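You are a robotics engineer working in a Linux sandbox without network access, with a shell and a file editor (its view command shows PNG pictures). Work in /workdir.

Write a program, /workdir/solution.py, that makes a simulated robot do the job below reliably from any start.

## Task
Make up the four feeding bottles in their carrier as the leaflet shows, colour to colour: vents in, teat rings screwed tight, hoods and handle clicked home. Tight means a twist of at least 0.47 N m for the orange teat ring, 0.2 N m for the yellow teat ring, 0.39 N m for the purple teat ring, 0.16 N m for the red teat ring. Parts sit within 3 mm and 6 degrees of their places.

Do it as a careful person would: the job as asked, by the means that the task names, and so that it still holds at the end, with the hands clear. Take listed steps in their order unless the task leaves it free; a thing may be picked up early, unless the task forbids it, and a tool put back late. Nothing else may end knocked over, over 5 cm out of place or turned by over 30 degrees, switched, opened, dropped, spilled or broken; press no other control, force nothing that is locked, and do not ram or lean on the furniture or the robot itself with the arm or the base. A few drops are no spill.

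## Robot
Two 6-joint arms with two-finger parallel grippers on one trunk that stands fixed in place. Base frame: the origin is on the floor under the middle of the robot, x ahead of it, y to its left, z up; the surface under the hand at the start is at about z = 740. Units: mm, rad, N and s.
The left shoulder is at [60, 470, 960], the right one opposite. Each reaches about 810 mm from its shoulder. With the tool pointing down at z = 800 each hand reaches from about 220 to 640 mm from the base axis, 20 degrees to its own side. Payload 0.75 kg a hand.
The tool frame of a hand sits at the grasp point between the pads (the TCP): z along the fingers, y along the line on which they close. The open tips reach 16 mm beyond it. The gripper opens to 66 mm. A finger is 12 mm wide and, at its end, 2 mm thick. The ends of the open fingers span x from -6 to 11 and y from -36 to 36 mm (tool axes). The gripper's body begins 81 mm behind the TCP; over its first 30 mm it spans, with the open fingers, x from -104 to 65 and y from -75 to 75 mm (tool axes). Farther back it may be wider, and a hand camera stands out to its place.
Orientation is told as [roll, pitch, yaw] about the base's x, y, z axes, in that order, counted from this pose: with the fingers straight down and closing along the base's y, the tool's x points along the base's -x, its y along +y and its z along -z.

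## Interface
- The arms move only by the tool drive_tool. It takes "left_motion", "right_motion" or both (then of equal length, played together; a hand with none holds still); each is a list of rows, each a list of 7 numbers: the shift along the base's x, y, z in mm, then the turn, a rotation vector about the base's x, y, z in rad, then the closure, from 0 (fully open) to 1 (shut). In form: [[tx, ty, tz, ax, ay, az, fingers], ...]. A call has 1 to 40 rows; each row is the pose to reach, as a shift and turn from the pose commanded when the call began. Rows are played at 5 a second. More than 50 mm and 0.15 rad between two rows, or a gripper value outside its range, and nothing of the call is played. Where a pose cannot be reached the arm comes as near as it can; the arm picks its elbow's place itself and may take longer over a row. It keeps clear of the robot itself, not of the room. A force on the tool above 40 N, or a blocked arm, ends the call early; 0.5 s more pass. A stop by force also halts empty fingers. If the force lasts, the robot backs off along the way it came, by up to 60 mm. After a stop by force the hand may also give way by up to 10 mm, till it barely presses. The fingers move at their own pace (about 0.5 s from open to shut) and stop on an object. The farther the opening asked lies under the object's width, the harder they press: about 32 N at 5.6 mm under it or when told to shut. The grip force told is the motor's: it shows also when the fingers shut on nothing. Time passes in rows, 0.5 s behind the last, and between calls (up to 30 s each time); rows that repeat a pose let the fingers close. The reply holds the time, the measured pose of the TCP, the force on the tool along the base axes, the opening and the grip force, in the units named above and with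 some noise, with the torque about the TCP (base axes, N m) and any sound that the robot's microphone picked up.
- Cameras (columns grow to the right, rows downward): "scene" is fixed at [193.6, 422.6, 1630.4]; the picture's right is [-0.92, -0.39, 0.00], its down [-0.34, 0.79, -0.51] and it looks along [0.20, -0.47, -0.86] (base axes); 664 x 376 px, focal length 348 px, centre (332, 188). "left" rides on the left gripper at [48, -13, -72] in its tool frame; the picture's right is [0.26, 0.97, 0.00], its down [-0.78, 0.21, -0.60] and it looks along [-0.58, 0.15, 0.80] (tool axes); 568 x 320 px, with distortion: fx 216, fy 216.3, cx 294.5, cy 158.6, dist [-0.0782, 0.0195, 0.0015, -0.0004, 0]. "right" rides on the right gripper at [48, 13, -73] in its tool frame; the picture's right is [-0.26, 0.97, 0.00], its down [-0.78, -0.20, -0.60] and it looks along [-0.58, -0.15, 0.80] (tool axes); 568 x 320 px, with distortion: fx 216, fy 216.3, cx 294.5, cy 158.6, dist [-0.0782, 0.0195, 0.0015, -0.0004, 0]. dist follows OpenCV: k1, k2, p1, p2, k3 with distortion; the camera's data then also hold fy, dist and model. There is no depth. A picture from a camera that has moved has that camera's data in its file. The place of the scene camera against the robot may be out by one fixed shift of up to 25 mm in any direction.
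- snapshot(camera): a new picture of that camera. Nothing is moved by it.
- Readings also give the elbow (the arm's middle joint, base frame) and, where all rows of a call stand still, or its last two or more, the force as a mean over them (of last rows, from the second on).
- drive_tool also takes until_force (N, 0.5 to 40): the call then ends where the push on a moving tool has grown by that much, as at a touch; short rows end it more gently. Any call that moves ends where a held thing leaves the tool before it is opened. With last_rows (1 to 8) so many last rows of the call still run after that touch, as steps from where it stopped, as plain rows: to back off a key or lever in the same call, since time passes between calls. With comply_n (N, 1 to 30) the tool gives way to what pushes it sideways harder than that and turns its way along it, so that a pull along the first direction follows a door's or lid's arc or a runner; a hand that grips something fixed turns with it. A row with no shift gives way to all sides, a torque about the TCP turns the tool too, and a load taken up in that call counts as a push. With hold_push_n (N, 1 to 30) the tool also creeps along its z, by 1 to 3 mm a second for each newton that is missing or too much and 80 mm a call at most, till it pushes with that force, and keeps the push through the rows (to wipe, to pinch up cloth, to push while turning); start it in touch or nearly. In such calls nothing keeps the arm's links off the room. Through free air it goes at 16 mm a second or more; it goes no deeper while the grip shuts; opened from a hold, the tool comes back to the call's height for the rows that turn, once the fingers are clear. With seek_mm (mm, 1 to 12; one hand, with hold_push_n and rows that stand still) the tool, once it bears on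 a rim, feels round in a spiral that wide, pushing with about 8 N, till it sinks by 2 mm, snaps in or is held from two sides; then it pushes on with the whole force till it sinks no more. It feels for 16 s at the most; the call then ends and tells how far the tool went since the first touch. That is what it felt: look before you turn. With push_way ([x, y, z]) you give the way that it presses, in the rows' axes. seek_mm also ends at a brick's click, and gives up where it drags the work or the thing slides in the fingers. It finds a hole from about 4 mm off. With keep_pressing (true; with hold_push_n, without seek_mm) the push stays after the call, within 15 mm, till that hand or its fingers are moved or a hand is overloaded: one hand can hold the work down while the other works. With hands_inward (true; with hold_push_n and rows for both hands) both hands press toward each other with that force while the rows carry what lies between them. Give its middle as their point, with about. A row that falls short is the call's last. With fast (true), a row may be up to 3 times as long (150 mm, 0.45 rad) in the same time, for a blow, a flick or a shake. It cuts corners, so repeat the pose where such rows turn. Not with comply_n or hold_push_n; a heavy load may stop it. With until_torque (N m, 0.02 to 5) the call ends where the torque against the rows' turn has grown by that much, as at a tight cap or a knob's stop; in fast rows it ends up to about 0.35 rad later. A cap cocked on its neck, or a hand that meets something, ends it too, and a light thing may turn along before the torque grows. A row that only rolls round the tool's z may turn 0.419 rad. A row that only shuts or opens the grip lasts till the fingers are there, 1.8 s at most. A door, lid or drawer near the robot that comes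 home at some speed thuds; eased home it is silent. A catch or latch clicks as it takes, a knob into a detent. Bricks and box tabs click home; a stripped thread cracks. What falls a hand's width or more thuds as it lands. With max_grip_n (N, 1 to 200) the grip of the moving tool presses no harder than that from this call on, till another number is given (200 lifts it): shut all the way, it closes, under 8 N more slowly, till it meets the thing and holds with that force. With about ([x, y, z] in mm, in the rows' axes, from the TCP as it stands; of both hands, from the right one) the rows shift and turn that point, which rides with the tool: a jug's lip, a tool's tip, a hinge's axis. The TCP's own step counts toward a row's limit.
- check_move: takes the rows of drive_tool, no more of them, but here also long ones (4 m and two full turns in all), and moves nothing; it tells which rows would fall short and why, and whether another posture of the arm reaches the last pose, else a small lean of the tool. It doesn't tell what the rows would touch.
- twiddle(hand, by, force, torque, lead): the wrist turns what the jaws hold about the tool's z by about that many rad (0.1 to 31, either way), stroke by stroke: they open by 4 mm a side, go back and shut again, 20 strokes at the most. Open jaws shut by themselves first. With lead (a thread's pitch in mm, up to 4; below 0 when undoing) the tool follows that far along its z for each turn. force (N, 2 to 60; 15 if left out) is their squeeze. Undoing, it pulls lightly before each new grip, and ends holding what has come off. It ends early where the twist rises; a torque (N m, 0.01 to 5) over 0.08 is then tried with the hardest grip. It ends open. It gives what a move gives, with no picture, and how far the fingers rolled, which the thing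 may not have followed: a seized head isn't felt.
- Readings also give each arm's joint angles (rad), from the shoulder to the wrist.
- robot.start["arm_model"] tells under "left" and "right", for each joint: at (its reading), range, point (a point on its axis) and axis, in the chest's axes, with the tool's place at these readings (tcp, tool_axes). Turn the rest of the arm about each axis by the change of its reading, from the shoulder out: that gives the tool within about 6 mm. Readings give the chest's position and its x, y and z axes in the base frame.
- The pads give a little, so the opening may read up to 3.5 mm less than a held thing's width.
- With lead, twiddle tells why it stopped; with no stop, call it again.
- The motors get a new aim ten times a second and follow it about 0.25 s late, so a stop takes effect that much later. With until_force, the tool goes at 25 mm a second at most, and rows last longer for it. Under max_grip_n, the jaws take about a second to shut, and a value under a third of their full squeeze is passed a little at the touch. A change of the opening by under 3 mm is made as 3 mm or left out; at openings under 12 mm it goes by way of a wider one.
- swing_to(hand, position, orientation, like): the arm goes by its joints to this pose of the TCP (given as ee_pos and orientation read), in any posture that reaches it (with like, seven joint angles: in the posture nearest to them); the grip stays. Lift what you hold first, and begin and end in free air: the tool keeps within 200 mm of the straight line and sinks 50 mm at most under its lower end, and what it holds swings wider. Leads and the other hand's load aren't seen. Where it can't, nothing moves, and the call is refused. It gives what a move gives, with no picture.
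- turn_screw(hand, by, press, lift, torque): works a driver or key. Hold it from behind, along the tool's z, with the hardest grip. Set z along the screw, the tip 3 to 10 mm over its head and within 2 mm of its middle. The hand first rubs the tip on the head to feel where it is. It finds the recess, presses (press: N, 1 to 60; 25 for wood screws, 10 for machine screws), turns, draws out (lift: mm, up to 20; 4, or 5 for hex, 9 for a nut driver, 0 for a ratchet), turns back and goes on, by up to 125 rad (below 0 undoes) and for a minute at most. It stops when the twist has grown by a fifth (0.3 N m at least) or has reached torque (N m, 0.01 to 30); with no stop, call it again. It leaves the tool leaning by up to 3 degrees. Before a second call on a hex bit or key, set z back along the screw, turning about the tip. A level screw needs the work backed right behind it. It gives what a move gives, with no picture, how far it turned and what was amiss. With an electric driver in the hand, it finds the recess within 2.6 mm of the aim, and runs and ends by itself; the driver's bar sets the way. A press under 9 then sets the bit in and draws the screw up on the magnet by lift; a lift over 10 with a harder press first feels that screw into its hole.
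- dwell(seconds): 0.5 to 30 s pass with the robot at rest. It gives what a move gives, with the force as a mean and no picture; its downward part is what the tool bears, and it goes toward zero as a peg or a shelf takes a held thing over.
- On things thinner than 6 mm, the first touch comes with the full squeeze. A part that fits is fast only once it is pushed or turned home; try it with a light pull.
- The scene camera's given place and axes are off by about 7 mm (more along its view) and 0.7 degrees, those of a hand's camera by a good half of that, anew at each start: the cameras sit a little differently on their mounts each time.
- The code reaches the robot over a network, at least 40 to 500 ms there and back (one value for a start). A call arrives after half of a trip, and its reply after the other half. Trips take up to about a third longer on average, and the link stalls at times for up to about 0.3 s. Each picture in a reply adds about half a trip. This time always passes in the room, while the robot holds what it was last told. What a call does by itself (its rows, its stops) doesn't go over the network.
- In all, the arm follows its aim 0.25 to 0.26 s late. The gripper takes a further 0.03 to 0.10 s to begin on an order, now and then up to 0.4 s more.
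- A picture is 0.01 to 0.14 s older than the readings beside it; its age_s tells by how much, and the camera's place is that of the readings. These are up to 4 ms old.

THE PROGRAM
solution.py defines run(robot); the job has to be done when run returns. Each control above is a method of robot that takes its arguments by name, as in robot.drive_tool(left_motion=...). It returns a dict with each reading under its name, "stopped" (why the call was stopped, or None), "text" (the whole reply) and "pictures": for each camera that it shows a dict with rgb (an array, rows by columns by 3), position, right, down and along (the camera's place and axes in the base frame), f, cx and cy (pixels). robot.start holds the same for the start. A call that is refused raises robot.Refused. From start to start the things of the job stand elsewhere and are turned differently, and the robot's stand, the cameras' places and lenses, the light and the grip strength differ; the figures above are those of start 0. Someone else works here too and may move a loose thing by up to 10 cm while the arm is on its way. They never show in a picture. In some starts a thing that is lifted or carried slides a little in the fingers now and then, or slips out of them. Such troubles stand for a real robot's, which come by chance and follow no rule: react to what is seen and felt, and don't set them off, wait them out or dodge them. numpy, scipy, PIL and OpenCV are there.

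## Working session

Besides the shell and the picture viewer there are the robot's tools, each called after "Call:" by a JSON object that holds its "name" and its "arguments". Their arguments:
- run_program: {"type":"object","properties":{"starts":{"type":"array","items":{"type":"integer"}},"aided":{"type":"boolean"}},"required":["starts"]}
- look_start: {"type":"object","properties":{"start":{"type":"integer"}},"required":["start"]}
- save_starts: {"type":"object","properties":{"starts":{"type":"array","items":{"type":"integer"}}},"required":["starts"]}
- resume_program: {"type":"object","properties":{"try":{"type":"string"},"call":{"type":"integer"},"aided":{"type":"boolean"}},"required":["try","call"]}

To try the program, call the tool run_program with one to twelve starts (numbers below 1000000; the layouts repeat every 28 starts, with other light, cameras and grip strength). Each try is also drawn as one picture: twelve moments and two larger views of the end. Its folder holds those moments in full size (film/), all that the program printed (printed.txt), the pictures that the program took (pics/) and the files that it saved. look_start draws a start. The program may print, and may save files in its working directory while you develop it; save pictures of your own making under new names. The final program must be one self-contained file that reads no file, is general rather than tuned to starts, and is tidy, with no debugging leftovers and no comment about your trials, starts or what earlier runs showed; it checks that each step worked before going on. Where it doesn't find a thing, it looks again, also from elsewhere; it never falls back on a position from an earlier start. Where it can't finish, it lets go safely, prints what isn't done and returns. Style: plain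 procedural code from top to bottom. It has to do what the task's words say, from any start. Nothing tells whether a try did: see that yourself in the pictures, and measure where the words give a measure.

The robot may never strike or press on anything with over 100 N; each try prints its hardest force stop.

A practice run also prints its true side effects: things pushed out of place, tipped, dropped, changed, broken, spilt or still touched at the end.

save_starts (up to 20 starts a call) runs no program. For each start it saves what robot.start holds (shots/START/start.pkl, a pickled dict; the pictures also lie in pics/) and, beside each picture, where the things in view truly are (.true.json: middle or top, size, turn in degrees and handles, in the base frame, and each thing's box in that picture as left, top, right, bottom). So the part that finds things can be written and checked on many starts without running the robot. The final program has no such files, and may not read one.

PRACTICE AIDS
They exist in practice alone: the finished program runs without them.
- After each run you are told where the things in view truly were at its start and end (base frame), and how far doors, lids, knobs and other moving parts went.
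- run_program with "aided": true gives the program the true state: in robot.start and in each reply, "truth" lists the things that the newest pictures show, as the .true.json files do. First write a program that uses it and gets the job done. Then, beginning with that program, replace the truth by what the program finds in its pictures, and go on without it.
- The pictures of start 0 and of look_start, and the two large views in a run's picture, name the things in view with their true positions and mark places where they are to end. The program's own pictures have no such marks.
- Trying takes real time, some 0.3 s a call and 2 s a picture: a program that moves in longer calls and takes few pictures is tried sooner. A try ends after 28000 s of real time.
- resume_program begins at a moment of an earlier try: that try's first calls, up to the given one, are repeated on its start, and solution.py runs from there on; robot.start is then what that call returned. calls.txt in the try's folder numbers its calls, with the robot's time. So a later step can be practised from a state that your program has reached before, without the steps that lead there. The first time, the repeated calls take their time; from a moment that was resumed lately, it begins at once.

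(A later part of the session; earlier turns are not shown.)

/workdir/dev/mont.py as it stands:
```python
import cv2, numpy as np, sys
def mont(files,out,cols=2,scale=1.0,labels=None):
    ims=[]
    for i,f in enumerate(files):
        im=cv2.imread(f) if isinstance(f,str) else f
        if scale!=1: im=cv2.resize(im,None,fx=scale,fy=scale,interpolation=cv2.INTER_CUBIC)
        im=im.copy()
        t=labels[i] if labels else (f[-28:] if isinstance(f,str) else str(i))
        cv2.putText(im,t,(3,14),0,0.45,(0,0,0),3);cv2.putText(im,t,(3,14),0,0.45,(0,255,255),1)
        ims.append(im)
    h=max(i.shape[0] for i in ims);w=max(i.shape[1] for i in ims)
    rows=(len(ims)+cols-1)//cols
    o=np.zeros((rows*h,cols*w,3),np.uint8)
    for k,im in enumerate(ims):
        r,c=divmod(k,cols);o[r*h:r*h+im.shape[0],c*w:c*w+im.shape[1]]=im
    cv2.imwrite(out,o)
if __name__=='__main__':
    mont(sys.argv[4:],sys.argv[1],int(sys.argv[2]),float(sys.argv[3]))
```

View /workdir/v/a.png

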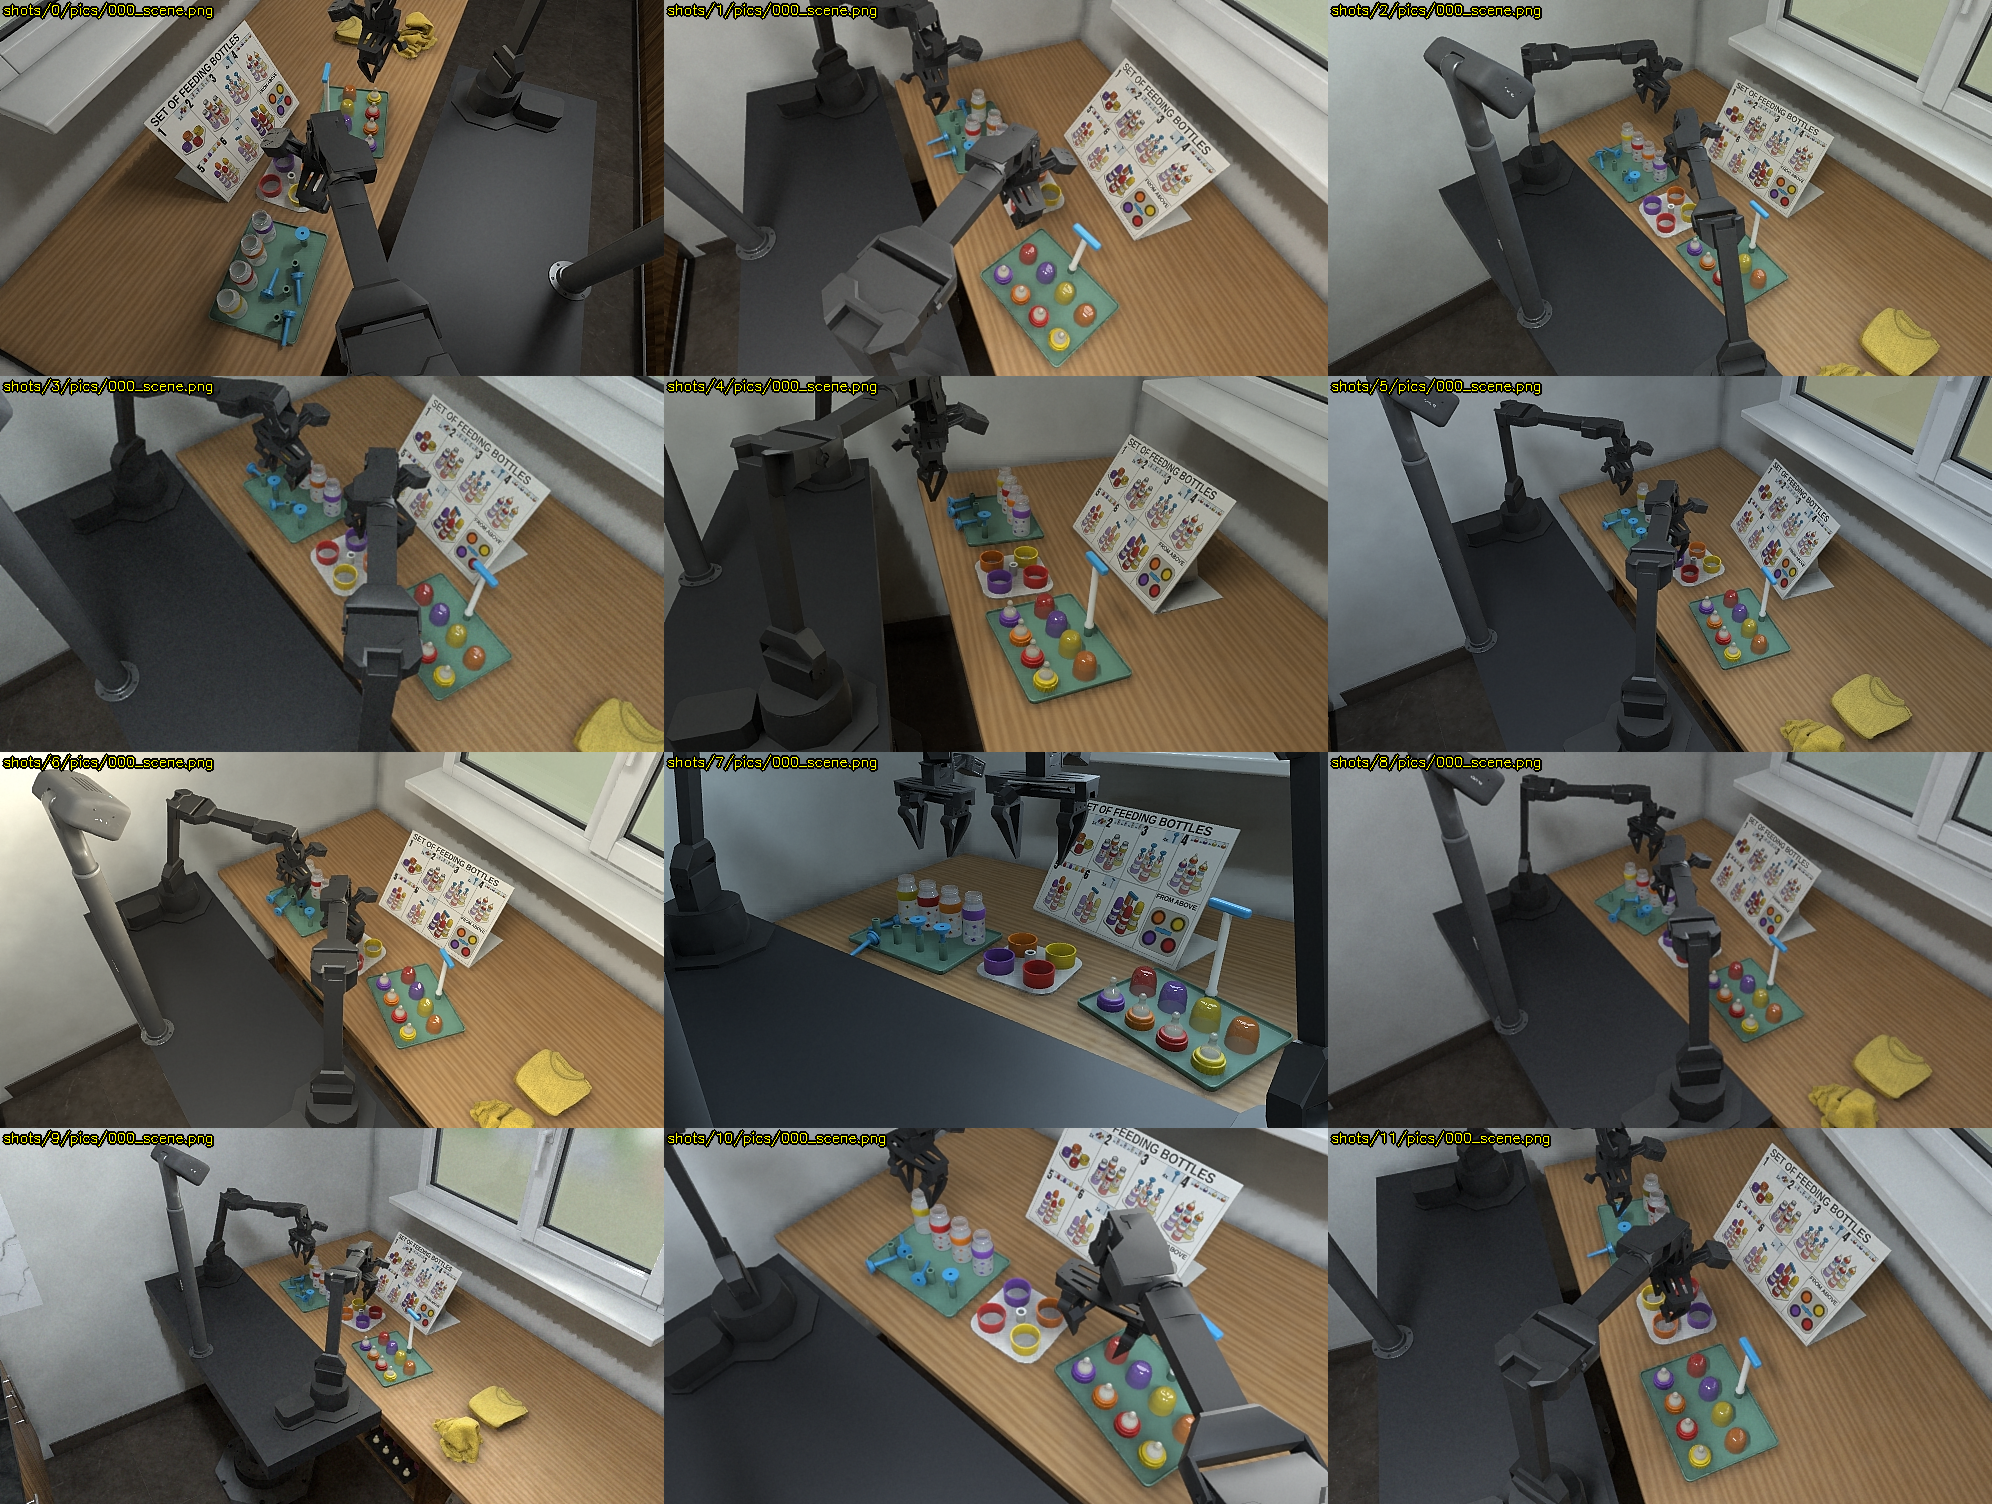

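```bash
cd /workdir; python3 dev/mont.py v/a.png 1 3 shots/7/pics/000_scene.png;  python3 dev/mont.py v/b.png 4 0.75 $(for i in $(seq 12 27); do echo shots/$i/pics/000_scene.png; done)
python3 - <<'E'
import json,glob,pickle
import numpy as np
for s in range(28):
    seen={}
    for c in ['scene','left','right']:
        for t in json.load(open(f'/workdir/shots/{s}/pics/000_{c}.true.json'))['things']:
            seen[(t['name'],tuple(t['centre']))]=t
    d=pickle.load(open(f'/workdir/shots/{s}/start.pkl','rb'))
    f=lambda t:'(%d,%d,%d y%d t%d)'%(*t['centre'],t['yaw'],t['tilt'])
    print(s,'chest',d['chest position'],'L',d['left_ee_pos'],'R',d['right_ee_pos'],'car',[f(t) for k,t in seen.items() if 'carrier' in k[0]], set(k[0] for k in seen if not any(w in k[0] for w in['carrier','bottle','vent','ring','hood'])))
    print('    B',' '.join(k[0][0]+f(t) for k,t in sorted(seen.items()) if 'banded' in k[0]))
    print('    V',' '.join(f(t) for k,t in sorted(seen.items()) if 'vent' in k[0]))
    print('    R',' '.join(k[0][0]+f(t) for k,t in sorted(seen.items()) if 'ring' in k[0]), 'H',' '.join(k[0][0]+f(t) for k,t in sorted(seen.items()) if 'hood' in k[0] and (t['tilt']>0 or k[0][0]=='o')))
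E
```

```text
0 chest [-0.2, -0.1, 960.0] L [335.3, 112.7, 1025.3] R [352.0, -224.8, 1067.3] car ['(510,-38,758 y93 t0)'] set()
    B o(488,204,800 y-82 t0) p(497,139,800 y-82 t0) r(479,270,800 y-82 t0) y(470,335,800 y-82 t0)
    V (339,330,759 y15 t86) (354,238,755 y27 t80) (393,125,781 y98 t0) (420,248,755 y-165 t79)
    R o(366,-306,772 y105 t0) p(348,-242,772 y105 t0) r(383,-370,772 y105 t0) y(400,-433,772 y105 t0) H o(481,-411,768 y105 t0)
1 chest [-0.1, 0.0, 960.1] L [279.6, 74.9, 1064.6] R [353.4, -221.5, 994.9] car ['(499,-36,758 y-90 t0)'] set()
    B o(480,202,800 y-90 t0) p(480,136,800 y-90 t0) r(409,204,800 y9 t0) y(465,311,800 y6 t0)
    V (300,253,753 y91 t76) (307,185,754 y68 t77) (375,136,781 y90 t0) (427,358,756 y-1 t87)
    R o(349,-317,772 y108 t0) p(329,-254,772 y108 t0) r(369,-379,772 y108 t0) y(389,-442,772 y108 t0) H o(469,-417,768 y108 t0)
2 chest [-0.1, -0.1, 959.9] L [419.4, 340.6, 1029.3] R [287.3, -2.4, 1038.1] car ['(344,133,758 y-98 t0)'] set()
    B o(419,355,800 y-91 t0) p(418,289,800 y-91 t0) r(419,421,800 y-91 t0) y(420,487,800 y-91 t0)
    V (294,482,755 y158 t80) (313,291,781 y89 t0) (336,360,755 y-31 t79) (353,503,759 y17 t86)
    R o(299,-101,772 y86 t0) p(304,-35,772 y86 t0) r(294,-167,772 y86 t0) y(289,-233,772 y86 t0) H o(373,-239,768 y86 t0)
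3 chest [0.0, -0.1, 960.0] L [274.2, 93.7, 1071.7] R [315.2, -159.5, 1068.7] car ['(412,12,758 y173 t0)'] set()
    B o(482,253,800 y-91 t0) p(480,187,800 y-91 t0) r(483,319,800 y-91 t0) y(484,385,800 y-91 t0)
    V (375,190,781 y89 t0) (378,322,781 y89 t0) (379,283,755 y-81 t79) (386,426,757 y-169 t89)
    R o(397,-240,772 y83 t0) p(405,-174,772 y83 t0) r(389,-305,772 y83 t0) y(381,-371,772 y83 t0) H o(465,-381,768 y83 t0)
4 chest [-0.1, -0.1, 959.8] L [335.0, 113.1, 1003.4] R [310.5, -169.3, 1072.0] car ['(506,-37,758 y-1 t0)'] set()
    B o(581,225,800 y-91 t0) p(581,159,800 y-91 t0) r(582,291,800 y-91 t0) y(583,357,800 y-91 t0)
    V (432,317,757 y-69 t88) (441,234,756 y-77 t87) (443,377,756 y-74 t87) (476,160,781 y89 t0)
    R o(461,-274,772 y96 t0) p(454,-208,772 y96 t0) r(467,-339,772 y96 t0) y(474,-405,772 y96 t0) H o(558,-396,768 y96 t0)
5 chest [0.1, 0.0, 960.1] L [343.2, 239.2, 1029.6] R [335.8, -105.6, 1013.7] car ['(528,64,758 y-89 t0)'] set()
    B o(527,308,800 y-92 t0) p(525,242,800 y-92 t0) r(530,374,800 y-92 t0) y(538,452,800 y-77 t0)
    V (382,414,757 y-86 t89) (420,246,781 y88 t0) (422,312,781 y88 t0) (425,378,781 y88 t0)
    R o(440,-200,772 y79 t0) p(452,-135,772 y79 t0) r(428,-265,772 y79 t0) y(415,-330,772 y79 t0) H o(498,-345,768 y79 t0)
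6 chest [-0.1, -0.1, 959.9] L [328.3, 131.1, 1001.7] R [329.1, -127.9, 998.4] car ['(472,4,758 y-81 t0)'] set()
    B o(527,253,800 y-94 t0) p(522,187,800 y-94 t0) r(532,319,800 y-94 t0) y(537,384,800 y-94 t0)
    V (383,322,757 y-68 t89) (393,397,756 y-72 t88) (417,195,781 y86 t0) (465,325,755 y-33 t80)
    R o(444,-232,772 y73 t0) p(464,-169,772 y73 t0) r(425,-295,772 y73 t0) y(405,-358,772 y73 t0) H o(485,-383,768 y73 t0)
7 chest [0.1, -0.1, 959.9] L [318.0, 154.7, 1015.5] R [274.9, -86.8, 1052.6] car ['(467,45,758 y-88 t0)'] set()
    B o(493,275,800 y-89 t0) p(494,209,800 y-89 t0) r(492,341,800 y-89 t0) y(492,407,800 y-89 t0)
    V (315,373,753 y90 t76) (388,274,781 y91 t0) (389,208,781 y91 t0) (419,416,755 y48 t80)
    R o(407,-210,772 y70 t0) p(429,-148,772 y70 t0) r(385,-272,772 y70 t0) y(362,-334,772 y70 t0) H o(442,-363,768 y70 t0)
8 chest [0.0, -0.1, 960.1] L [401.0, 251.6, 1018.1] R [276.0, -83.9, 1060.4] car ['(436,49,758 y-96 t0)'] set()
    B o(474,308,800 y-79 t0) p(486,244,800 y-79 t0) r(462,373,800 y-79 t0) y(450,438,800 y-79 t0)
    V (317,330,757 y-53 t88) (383,224,781 y101 t0) (392,304,755 y-8 t80) (397,368,755 y45 t80)
    R o(379,-203,772 y83 t0) p(387,-137,772 y83 t0) r(371,-268,772 y83 t0) y(362,-334,772 y83 t0) H o(446,-344,768 y83 t0)
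9 chest [0.1, -0.1, 959.9] L [279.3, 77.1, 1050.7] R [374.1, -184.5, 985.6] car ['(499,-39,758 y17 t0)'] set()
    B o(468,210,800 y-95 t0) p(462,145,800 y-95 t0) r(473,276,800 y-95 t0) y(501,351,800 y-138 t0)
    V (347,222,755 y-126 t80) (357,153,781 y85 t0) (367,306,755 y58 t80) (407,363,755 y57 t80)
    R o(381,-290,772 y82 t0) p(390,-224,772 y82 t0) r(371,-355,772 y82 t0) y(362,-420,772 y82 t0) H o(445,-432,768 y82 t0)
10 chest [-0.2, 0.1, 959.8] L [415.1, 376.7, 975.7] R [344.8, -72.2, 992.4] car ['(443,131,758 y-177 t0)'] set()
    B o(496,361,800 y-88 t0) p(499,295,800 y-88 t0) r(493,426,800 y-88 t0) y(504,502,800 y-3 t0)
    V (349,482,756 y-106 t87) (394,290,781 y92 t0) (396,389,755 y-59 t80) (423,495,755 y-30 t80)
    R o(407,-111,772 y73 t0) p(426,-48,772 y73 t0) r(387,-174,772 y73 t0) y(368,-237,772 y73 t0) H o(448,-262,768 y73 t0)
11 chest [-0.1, 0.2, 960.0] L [343.9, 81.3, 1026.7] R [362.9, -206.1, 1007.1] car ['(445,-52,758 y91 t0)'] set()
    B o(491,199,800 y-95 t0) p(486,134,800 y-95 t0) r(497,265,800 y-95 t0) y(502,331,800 y-95 t0)
    V (311,197,753 y88 t76) (382,142,781 y85 t0) (387,208,781 y85 t0) (392,273,781 y85 t0)
    R o(357,-299,772 y94 t0) p(352,-234,772 y94 t0) r(362,-365,772 y94 t0) y(367,-431,772 y94 t0) H o(450,-425,768 y94 t0)
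12 chest [-0.1, -0.0, 959.8] L [336.3, 108.4, 1000.2] R [355.4, -219.9, 1048.7] car ['(492,-45,758 y1 t0)'] set()
    B o(495,221,800 y-77 t0) p(510,156,800 y-77 t0) r(480,285,800 y-77 t0) y(464,349,800 y-77 t0)
    V (322,301,757 y-90 t88) (371,341,755 y87 t80) (393,196,781 y103 t0) (408,132,781 y103 t0)
    R o(390,-276,772 y95 t0) p(384,-211,772 y95 t0) r(396,-342,772 y95 t0) y(401,-408,772 y95 t0) H o(485,-401,768 y95 t0)
13 chest [0.1, 0.0, 960.0] L [324.9, 139.2, 1033.8] R [328.6, -126.9, 1013.8] car ['(480,-20,758 y-3 t0)'] set()
    B o(580,202,800 y-90 t0) p(580,136,800 y-90 t0) r(580,268,800 y-90 t0) y(580,334,800 y-90 t0)
    V (427,356,757 y-75 t88) (438,215,756 y-63 t87) (475,136,781 y90 t0) (515,273,755 y-39 t80)
    R o(434,-254,772 y85 t0) p(440,-188,772 y85 t0) r(429,-320,772 y85 t0) y(423,-385,772 y85 t0) H o(506,-393,768 y85 t0)
14 chest [0.0, -0.1, 959.9] L [337.2, 247.3, 1080.7] R [349.3, -40.9, 1030.1] car ['(480,118,758 y-178 t0)'] set()
    B o(451,340,800 y-88 t0) p(453,274,800 y-88 t0) r(449,406,800 y-88 t0) y(447,472,800 y-88 t0)
    V (325,398,755 y10 t79) (342,469,781 y92 t0) (349,271,781 y92 t0) (373,326,755 y156 t80)
    R o(320,-115,772 y89 t0) p(320,-49,772 y89 t0) r(319,-181,772 y89 t0) y(318,-247,772 y89 t0) H o(402,-248,768 y89 t0)
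15 chest [0.0, -0.1, 960.0] L [412.1, 224.6, 998.5] R [275.6, -85.2, 1046.6] car ['(369,29,758 y-4 t0)'] set()
    B o(492,259,800 y-89 t0) p(493,193,800 y-89 t0) r(490,325,800 y-89 t0) y(489,391,800 y-89 t0)
    V (351,280,756 y-75 t87) (365,381,755 y-8 t79) (388,191,781 y91 t0) (427,236,755 y170 t80)
    R o(375,-204,772 y89 t0) p(376,-138,772 y89 t0) r(374,-270,772 y89 t0) y(373,-336,772 y89 t0) H o(457,-338,768 y89 t0)
16 chest [0.1, 0.1, 960.0] L [342.6, 83.2, 1002.7] R [308.6, -173.2, 1053.9] car ['(440,-38,758 y107 t0)'] set()
    B o(441,203,800 y-96 t0) p(434,138,800 y-96 t0) r(448,269,800 y-96 t0) y(454,335,800 y-96 t0)
    V (330,148,781 y84 t0) (336,250,755 y-148 t79) (369,397,757 y-139 t89) (387,326,755 y-174 t80)
    R o(349,-309,772 y102 t0) p(336,-244,772 y102 t0) r(363,-373,772 y102 t0) y(376,-438,772 y102 t0) H o(458,-421,768 y102 t0)
17 chest [0.1, 0.1, 960.0] L [362.9, 207.1, 1003.8] R [341.7, -83.7, 1002.4] car ['(545,37,758 y94 t0)'] set()
    B o(530,252,800 y-90 t0) p(530,186,800 y-90 t0) r(530,318,800 y-90 t0) y(530,384,800 y-90 t0)
    V (368,453,751 y160 t79) (425,186,781 y90 t0) (425,252,781 y90 t0) (452,357,755 y68 t79)
    R o(440,-193,772 y86 t0) p(445,-127,772 y86 t0) r(435,-258,772 y86 t0) y(430,-324,772 y86 t0) H o(514,-331,768 y86 t0)
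18 chest [-0.1, 0.0, 960.0] L [343.3, 80.4, 998.4] R [408.6, -252.0, 992.1] car ['(503,-26,758 y84 t0)'] set()
    B o(427,207,800 y-95 t0) p(421,141,800 y-95 t0) r(432,273,800 y-95 t0) y(447,351,800 y87 t0)
    V (287,235,759 y111 t85) (317,150,781 y85 t0) (332,347,781 y85 t0) (349,282,755 y147 t79)
    R o(332,-300,772 y89 t0) p(333,-234,772 y89 t0) r(332,-366,772 y89 t0) y(331,-432,772 y89 t0) H o(415,-433,768 y89 t0)
19 chest [-0.1, 0.0, 959.9] L [396.1, 249.0, 1014.2] R [334.7, -110.8, 983.5] car ['(445,48,758 y-109 t0)'] set()
    B o(480,302,800 y-90 t0) p(480,236,800 y-90 t0) r(480,368,800 y-90 t0) y(450,447,800 y80 t0)
    V (322,393,757 y-130 t89) (354,302,755 y128 t79) (375,236,781 y90 t0) (436,300,755 y-26 t80)
    R o(374,-197,772 y84 t0) p(381,-132,772 y84 t0) r(368,-263,772 y84 t0) y(361,-329,772 y84 t0) H o(444,-337,768 y84 t0)
20 chest [0.1, -0.1, 960.0] L [311.7, 167.8, 1041.7] R [330.7, -124.3, 1037.5] car ['(476,-19,758 y-99 t0)'] set()
    B o(478,246,800 y-98 t0) p(468,181,800 y-98 t0) r(488,311,800 y-98 t0) y(497,377,800 y-98 t0)
    V (325,333,756 y82 t81) (352,391,756 y-62 t88) (364,196,781 y82 t0) (394,367,755 y80 t79)
    R o(389,-245,772 y87 t0) p(392,-179,772 y87 t0) r(386,-311,772 y87 t0) y(382,-377,772 y87 t0) H o(466,-381,768 y87 t0)
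21 chest [-0.1, 0.1, 960.0] L [367.3, 287.7, 993.6] R [283.9, -47.0, 1028.0] car ['(366,47,758 y95 t0)'] set()
    B o(408,307,800 y-96 t0) p(401,242,800 y-96 t0) r(414,373,800 y-96 t0) y(421,439,800 y-96 t0)
    V (294,408,755 y-69 t79) (297,252,781 y84 t0) (316,449,781 y84 t0) (352,349,755 y-168 t80)
    R o(322,-180,772 y78 t0) p(335,-115,772 y78 t0) r(308,-244,772 y78 t0) y(295,-309,772 y78 t0) H o(377,-326,768 y78 t0)
22 chest [0.0, 0.0, 959.9] L [395.6, 371.2, 1017.2] R [286.0, -26.7, 1011.7] car ['(537,122,758 y-89 t0)'] set()
    B o(505,366,800 y-88 t0) p(507,300,800 y-88 t0) r(503,432,800 y-88 t0) y(501,497,800 y-88 t0)
    V (396,376,755 y90 t80) (396,494,781 y92 t0) (402,296,781 y92 t0) (464,402,755 y-156 t80)
    R o(400,-100,772 y81 t0) p(409,-35,772 y81 t0) r(390,-166,772 y81 t0) y(380,-231,772 y81 t0) H o(463,-244,768 y81 t0)
23 chest [0.1, -0.1, 960.0] L [330.2, 127.0, 1055.6] R [349.0, -229.8, 1034.7] car ['(477,-50,758 y-11 t0)'] set()
    B o(457,223,800 y-86 t0) p(462,157,800 y-86 t0) r(452,289,800 y-86 t0) y(448,354,800 y-86 t0)
    V (331,331,755 y-156 t80) (337,211,755 y-180 t80) (348,281,781 y94 t0) (357,150,781 y94 t0)
    R o(408,-288,772 y89 t0) p(409,-222,772 y89 t0) r(407,-354,772 y89 t0) y(406,-420,772 y89 t0) H o(490,-421,768 y89 t0)
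24 chest [-0.1, 0.1, 959.9] L [406.6, 405.8, 1049.8] R [283.4, -50.8, 1062.5] car ['(357,116,758 y170 t0)'] set()
    B o(430,355,800 y-85 t0) p(436,289,800 y-85 t0) r(424,420,800 y-85 t0) y(418,486,800 y-85 t0)
    V (296,408,755 y1 t80) (331,280,781 y95 t0) (331,494,755 y-99 t80) (357,347,755 y10 t79)
    R o(315,-134,772 y90 t0) p(315,-68,772 y90 t0) r(316,-200,772 y90 t0) y(317,-266,772 y90 t0) H o(401,-265,768 y90 t0)
25 chest [0.0, -0.1, 960.2] L [338.1, 103.0, 987.7] R [266.7, -113.0, 1064.9] car ['(428,-18,758 y-82 t0)'] set()
    B o(481,211,800 y-97 t0) p(473,146,800 y-97 t0) r(489,277,800 y-97 t0) y(498,342,800 y-97 t0)
    V (337,211,755 y165 t80) (368,159,781 y83 t0) (404,318,755 y-90 t79) (413,363,755 y44 t80)
    R o(345,-269,772 y90 t0) p(345,-203,772 y90 t0) r(344,-335,772 y90 t0) y(344,-401,772 y90 t0) H o(428,-401,768 y90 t0)
26 chest [-0.2, -0.0, 960.0] L [328.0, 132.9, 1045.1] R [367.6, -198.2, 1007.5] car ['(417,9,758 y-89 t0)'] set()
    B o(486,242,800 y-87 t0) p(490,176,800 y-87 t0) r(482,308,800 y-87 t0) y(479,374,800 y-87 t0)
    V (328,331,757 y-46 t89) (362,240,755 y33 t79) (385,170,781 y93 t0) (424,248,755 y-8 t80)
    R o(341,-217,772 y76 t0) p(356,-153,772 y76 t0) r(325,-281,772 y76 t0) y(310,-345,772 y76 t0) H o(392,-365,768 y76 t0)
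27 chest [0.0, -0.1, 960.0] L [379.1, 175.7, 996.2] R [374.6, -182.8, 1001.6] car ['(545,19,758 y-94 t0)'] set()
    B o(502,240,800 y-92 t0) p(499,174,800 y-92 t0) r(504,306,800 y-92 t0) y(506,372,800 y-92 t0)
    V (353,293,757 y-107 t88) (356,366,757 y-83 t89) (395,178,781 y88 t0) (438,326,755 y19 t80)
    R o(453,-220,772 y72 t0) p(474,-157,772 y72 t0) r(432,-282,772 y72 t0) y(411,-345,772 y72 t0) H o(491,-371,768 y72 t0)
```

View /workdir/v/a.png

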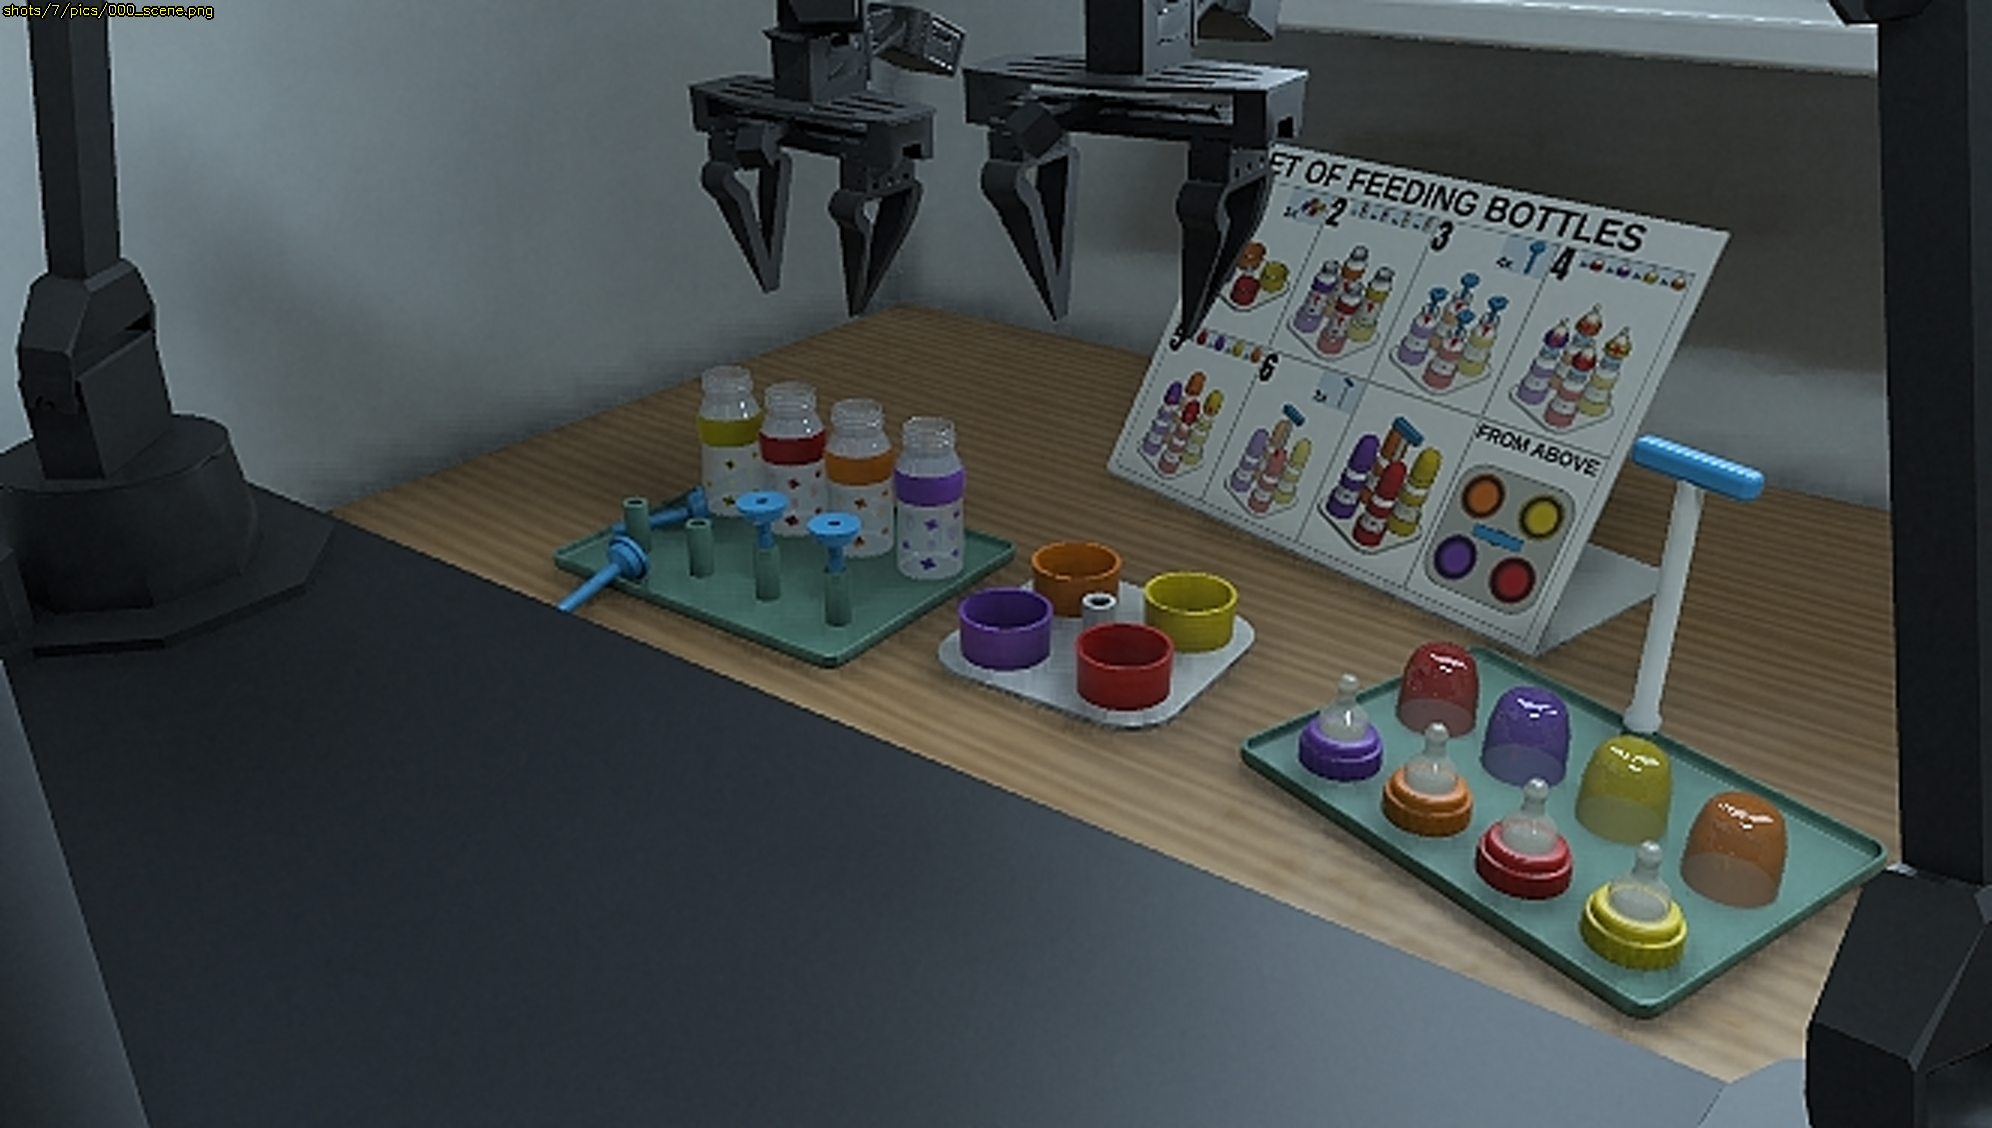

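View /workdir/v/b.png

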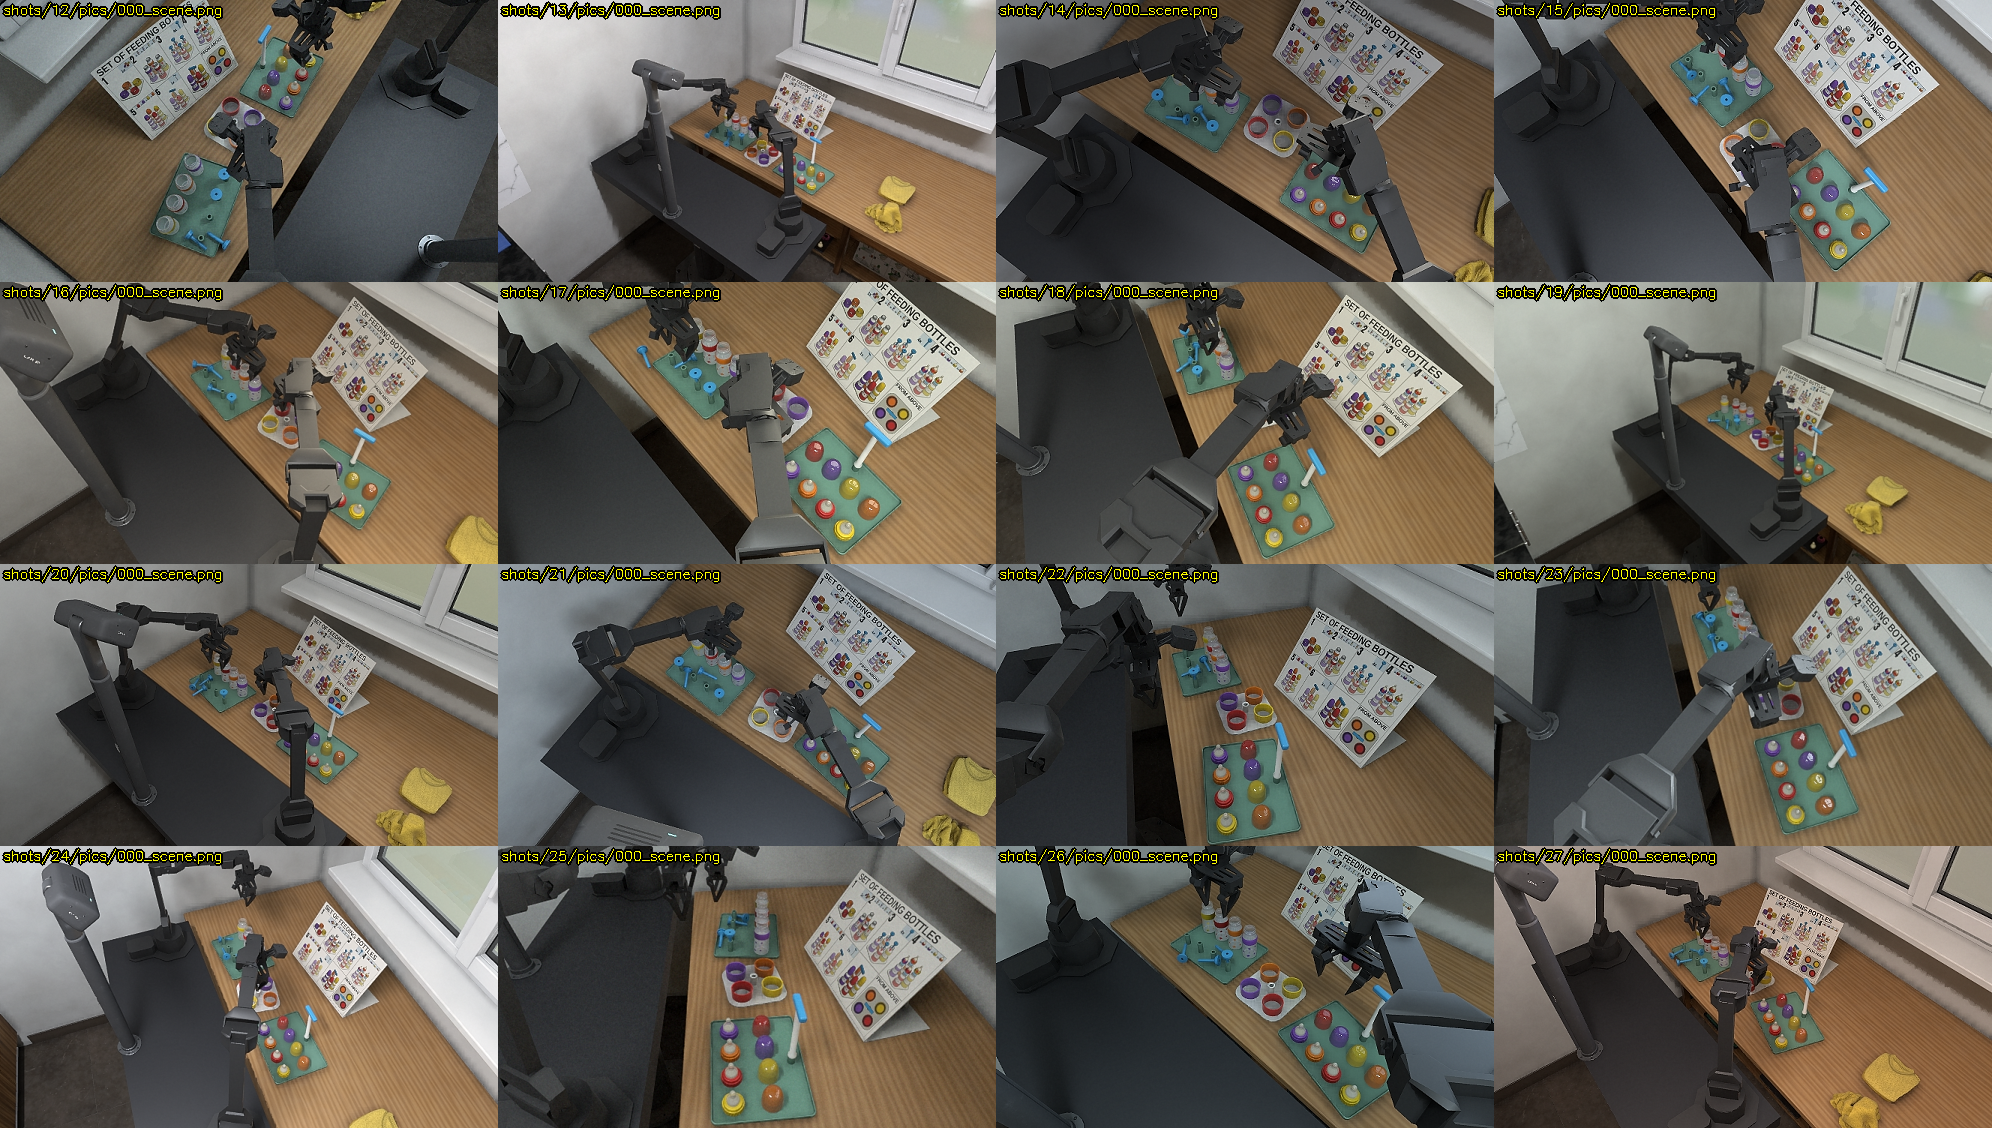

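Call:
{"name": "look_start", "arguments": {"start": 25}}

```text
time_s: 0.0
left_ee_pos: [338.1, 103.0, 987.7]
left_orientation: [0.019, 0.014, -0.004]
left_ft_force: [-0.5, 0.4, 0.4]
left_torque: [0.02, 0.03, -0.01]
left_opening: 65.9
left_grip_force: 0.0
left_joint angles: [0.923, 0.382, 0.0, 1.286, 0.0, 1.499, 0.918]
left_elbow: [161.0, 337.1, 1215.9]
right_ee_pos: [266.7, -113.0, 1064.9]
right_orientation: [-0.017, 0.01, 0.004]
right_ft_force: [-0.5, 0.1, -0.6]
right_torque: [0.0, 0.03, 0.04]
right_opening: 65.9
right_grip_force: 0.0
right_joint angles: [1.047, 0.199, 0.0, 1.299, 0.0, 1.665, 1.042]
right_elbow: [118.8, -368.1, 1242.0]
chest position: [0.0, -0.1, 960.2]
chest axes: [[1.0, 0.0, 0.0], [0.0, 1.0, 0.0], [0.0, 0.0, 1.0]]
pictures: runs/003_start25/pics/000_scene.png, runs/003_start25/pics/000_right.png, runs/003_start25/pics/000_left.png
```

```bash
cd /workdir; python3 dev/mont.py v/a.png 3 1 $(for i in 1 2 3 4 5 7; do echo shots/$i/pics/000_left.png shots/$i/pics/000_right.png; done); python3 - <<'E'
import pickle
for s in range(28):
    d=pickle.load(open(f'/workdir/shots/{s}/start.pkl','rb'))
    p=d['pictures']
    print(s,p['scene']['position'],p['scene']['f'],p['scene']['rgb'].shape,'dist' in p['scene'],p['left']['f'],p['left']['cx'],p['left']['cy'],p['left']['dist'][:2],p['right']['f'],p['left']['rgb'].shape)
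E
```

```text
0 [ 193.6  422.6 1630.4] 348.0 (376, 664, 3) False 216.0 294.5 158.6 [-0.0782  0.0195] 216.0 (320, 568, 3)
1 [ 191.4 -575.6 1625.2] 353.7 (376, 664, 3) False 216.0 294.5 158.6 [-0.0782  0.0195] 216.0 (320, 568, 3)
2 [-386.9 -779.1 2013.1] 516.5 (376, 664, 3) False 216.0 294.5 158.6 [-0.0782  0.0195] 216.0 (320, 568, 3)
3 [-114.7 -617.6 1856.6] 516.5 (376, 664, 3) False 216.0 294.5 158.6 [-0.0782  0.0195] 216.0 (320, 568, 3)
4 [  232.2 -1056.   1512.2] 516.5 (376, 664, 3) False 216.0 294.5 158.6 [-0.0782  0.0195] 216.0 (320, 568, 3)
5 [ -214.1 -1056.3  1938.3] 516.5 (376, 664, 3) False 216.0 294.5 158.6 [-0.0782  0.0195] 216.0 (320, 568, 3)
6 [-256.6 -938.4 2059.4] 516.5 (376, 664, 3) False 216.0 294.5 158.6 [-0.0782  0.0195] 216.0 (320, 568, 3)
7 [-319.9 -441.8 1257.5] 516.5 (376, 664, 3) False 216.0 294.5 158.6 [-0.0782  0.0195] 216.0 (320, 568, 3)
8 [-387.  -971.8 1933.5] 516.5 (376, 664, 3) False 216.0 294.5 158.6 [-0.0782  0.0195] 216.0 (320, 568, 3)
9 [ -614.9 -1511.7  2082.4] 516.5 (376, 664, 3) False 216.0 294.5 158.6 [-0.0782  0.0195] 216.0 (320, 568, 3)
10 [ -14.5 -239.5 1580.3] 464.1 (376, 664, 3) False 216.0 294.5 158.6 [-0.0782  0.0195] 216.0 (320, 568, 3)
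11 [ 161.8 -790.6 1829.2] 516.5 (376, 664, 3) False 216.0 294.5 158.6 [-0.0782  0.0195] 216.0 (320, 568, 3)
12 [ 213.7  294.9 1775.2] 423.1 (376, 664, 3) False 216.0 294.5 158.6 [-0.0782  0.0195] 216.0 (320, 568, 3)
13 [ -944.  -1040.7  2245.4] 516.5 (376, 664, 3) False 216.0 294.5 158.6 [-0.0782  0.0195] 216.0 (320, 568, 3)
14 [ 103.2   13.6 1729.3] 435.8 (376, 664, 3) False 216.0 294.5 158.6 [-0.0782  0.0195] 216.0 (320, 568, 3)
15 [ 184.  -150.4 1738.5] 445.8 (376, 664, 3) False 216.0 294.5 158.6 [-0.0782  0.0195] 216.0 (320, 568, 3)
16 [-188.5 -596.4 1945.3] 516.5 (376, 664, 3) False 216.0 294.5 158.6 [-0.0782  0.0195] 216.0 (320, 568, 3)
17 [ 105.6 -327.4 1628.5] 476.7 (376, 664, 3) False 216.0 294.5 158.6 [-0.0782  0.0195] 216.0 (320, 568, 3)
18 [ 211.3 -525.9 1611.3] 392.4 (376, 664, 3) False 216.0 294.5 158.6 [-0.0782  0.0195] 216.0 (320, 568, 3)
19 [ -851.8 -1241.3  2125.5] 516.5 (376, 664, 3) False 216.0 294.5 158.6 [-0.0782  0.0195] 216.0 (320, 568, 3)
20 [-476.4 -784.6 2076.1] 516.5 (376, 664, 3) False 216.0 294.5 158.6 [-0.0782  0.0195] 216.0 (320, 568, 3)
21 [ -61.1 -114.6 2128.9] 516.5 (376, 664, 3) False 216.0 294.5 158.6 [-0.0782  0.0195] 216.0 (320, 568, 3)
22 [ 339.2 -540.3 1442.8] 384.2 (376, 664, 3) False 216.0 294.5 158.6 [-0.0782  0.0195] 216.0 (320, 568, 3)
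23 [ 230.7 -517.3 1642.2] 416.0 (376, 664, 3) False 216.0 294.5 158.6 [-0.0782  0.0195] 216.0 (320, 568, 3)
24 [ -17.9 -870.9 2136.5] 516.5 (376, 664, 3) False 216.0 294.5 158.6 [-0.0782  0.0195] 216.0 (320, 568, 3)
25 [ 345.  -728.5 1393.7] 422.1 (376, 664, 3) False 216.0 294.5 158.6 [-0.0782  0.0195] 216.0 (320, 568, 3)
26 [ -67.7 -369.1 1493.5] 414.5 (376, 664, 3) False 216.0 294.5 158.6 [-0.0782  0.0195] 216.0 (320, 568, 3)
27 [-255.3 -968.3 2003.4] 516.5 (376, 664, 3) False 216.0 294.5 158.6 [-0.0782  0.0195] 216.0 (320, 568, 3)
```

View /workdir/v/a.png

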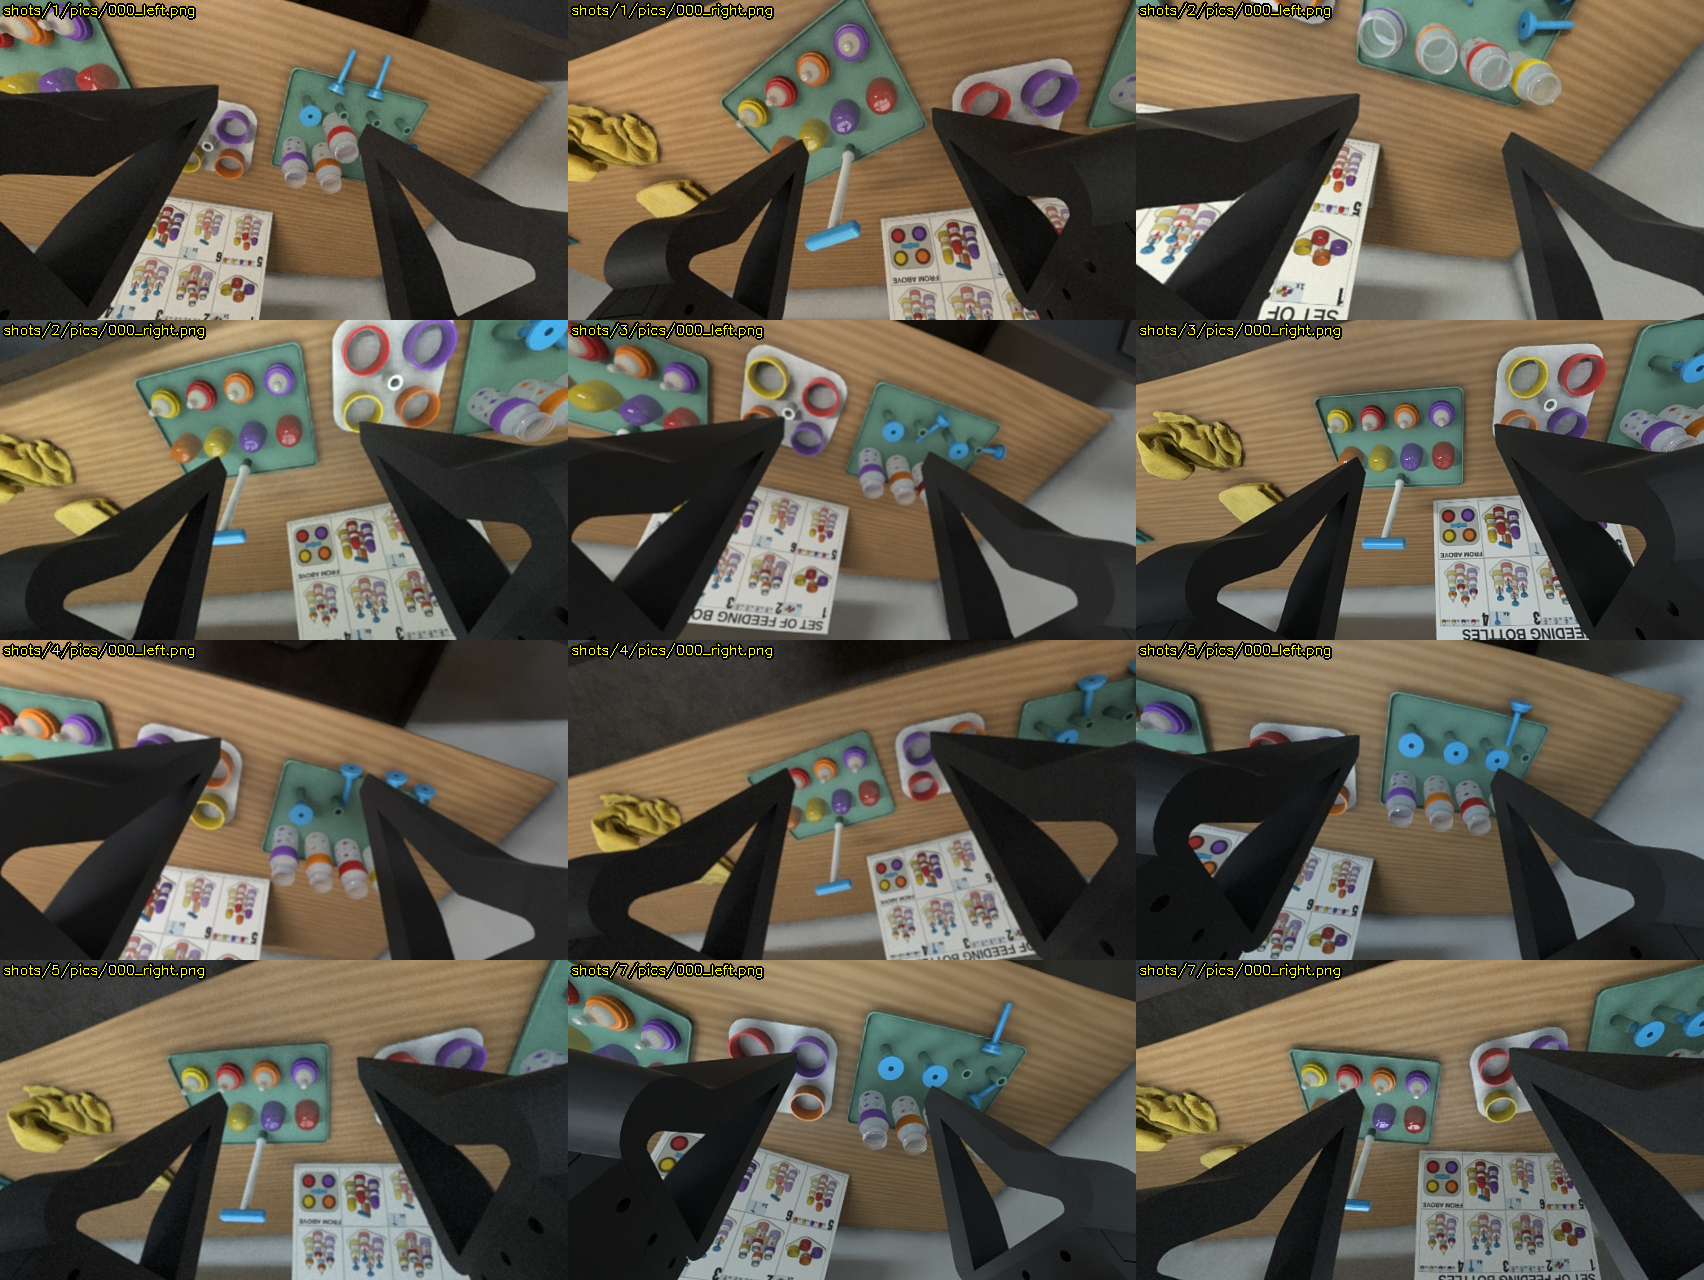

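```bash
cd /workdir; ls runs runs/*; python3 dev/mont.py v/a.png 1 2 runs/003_start25/pics/000_scene.png
```

```text
runs:
003_start25

runs/003_start25:
pics
```

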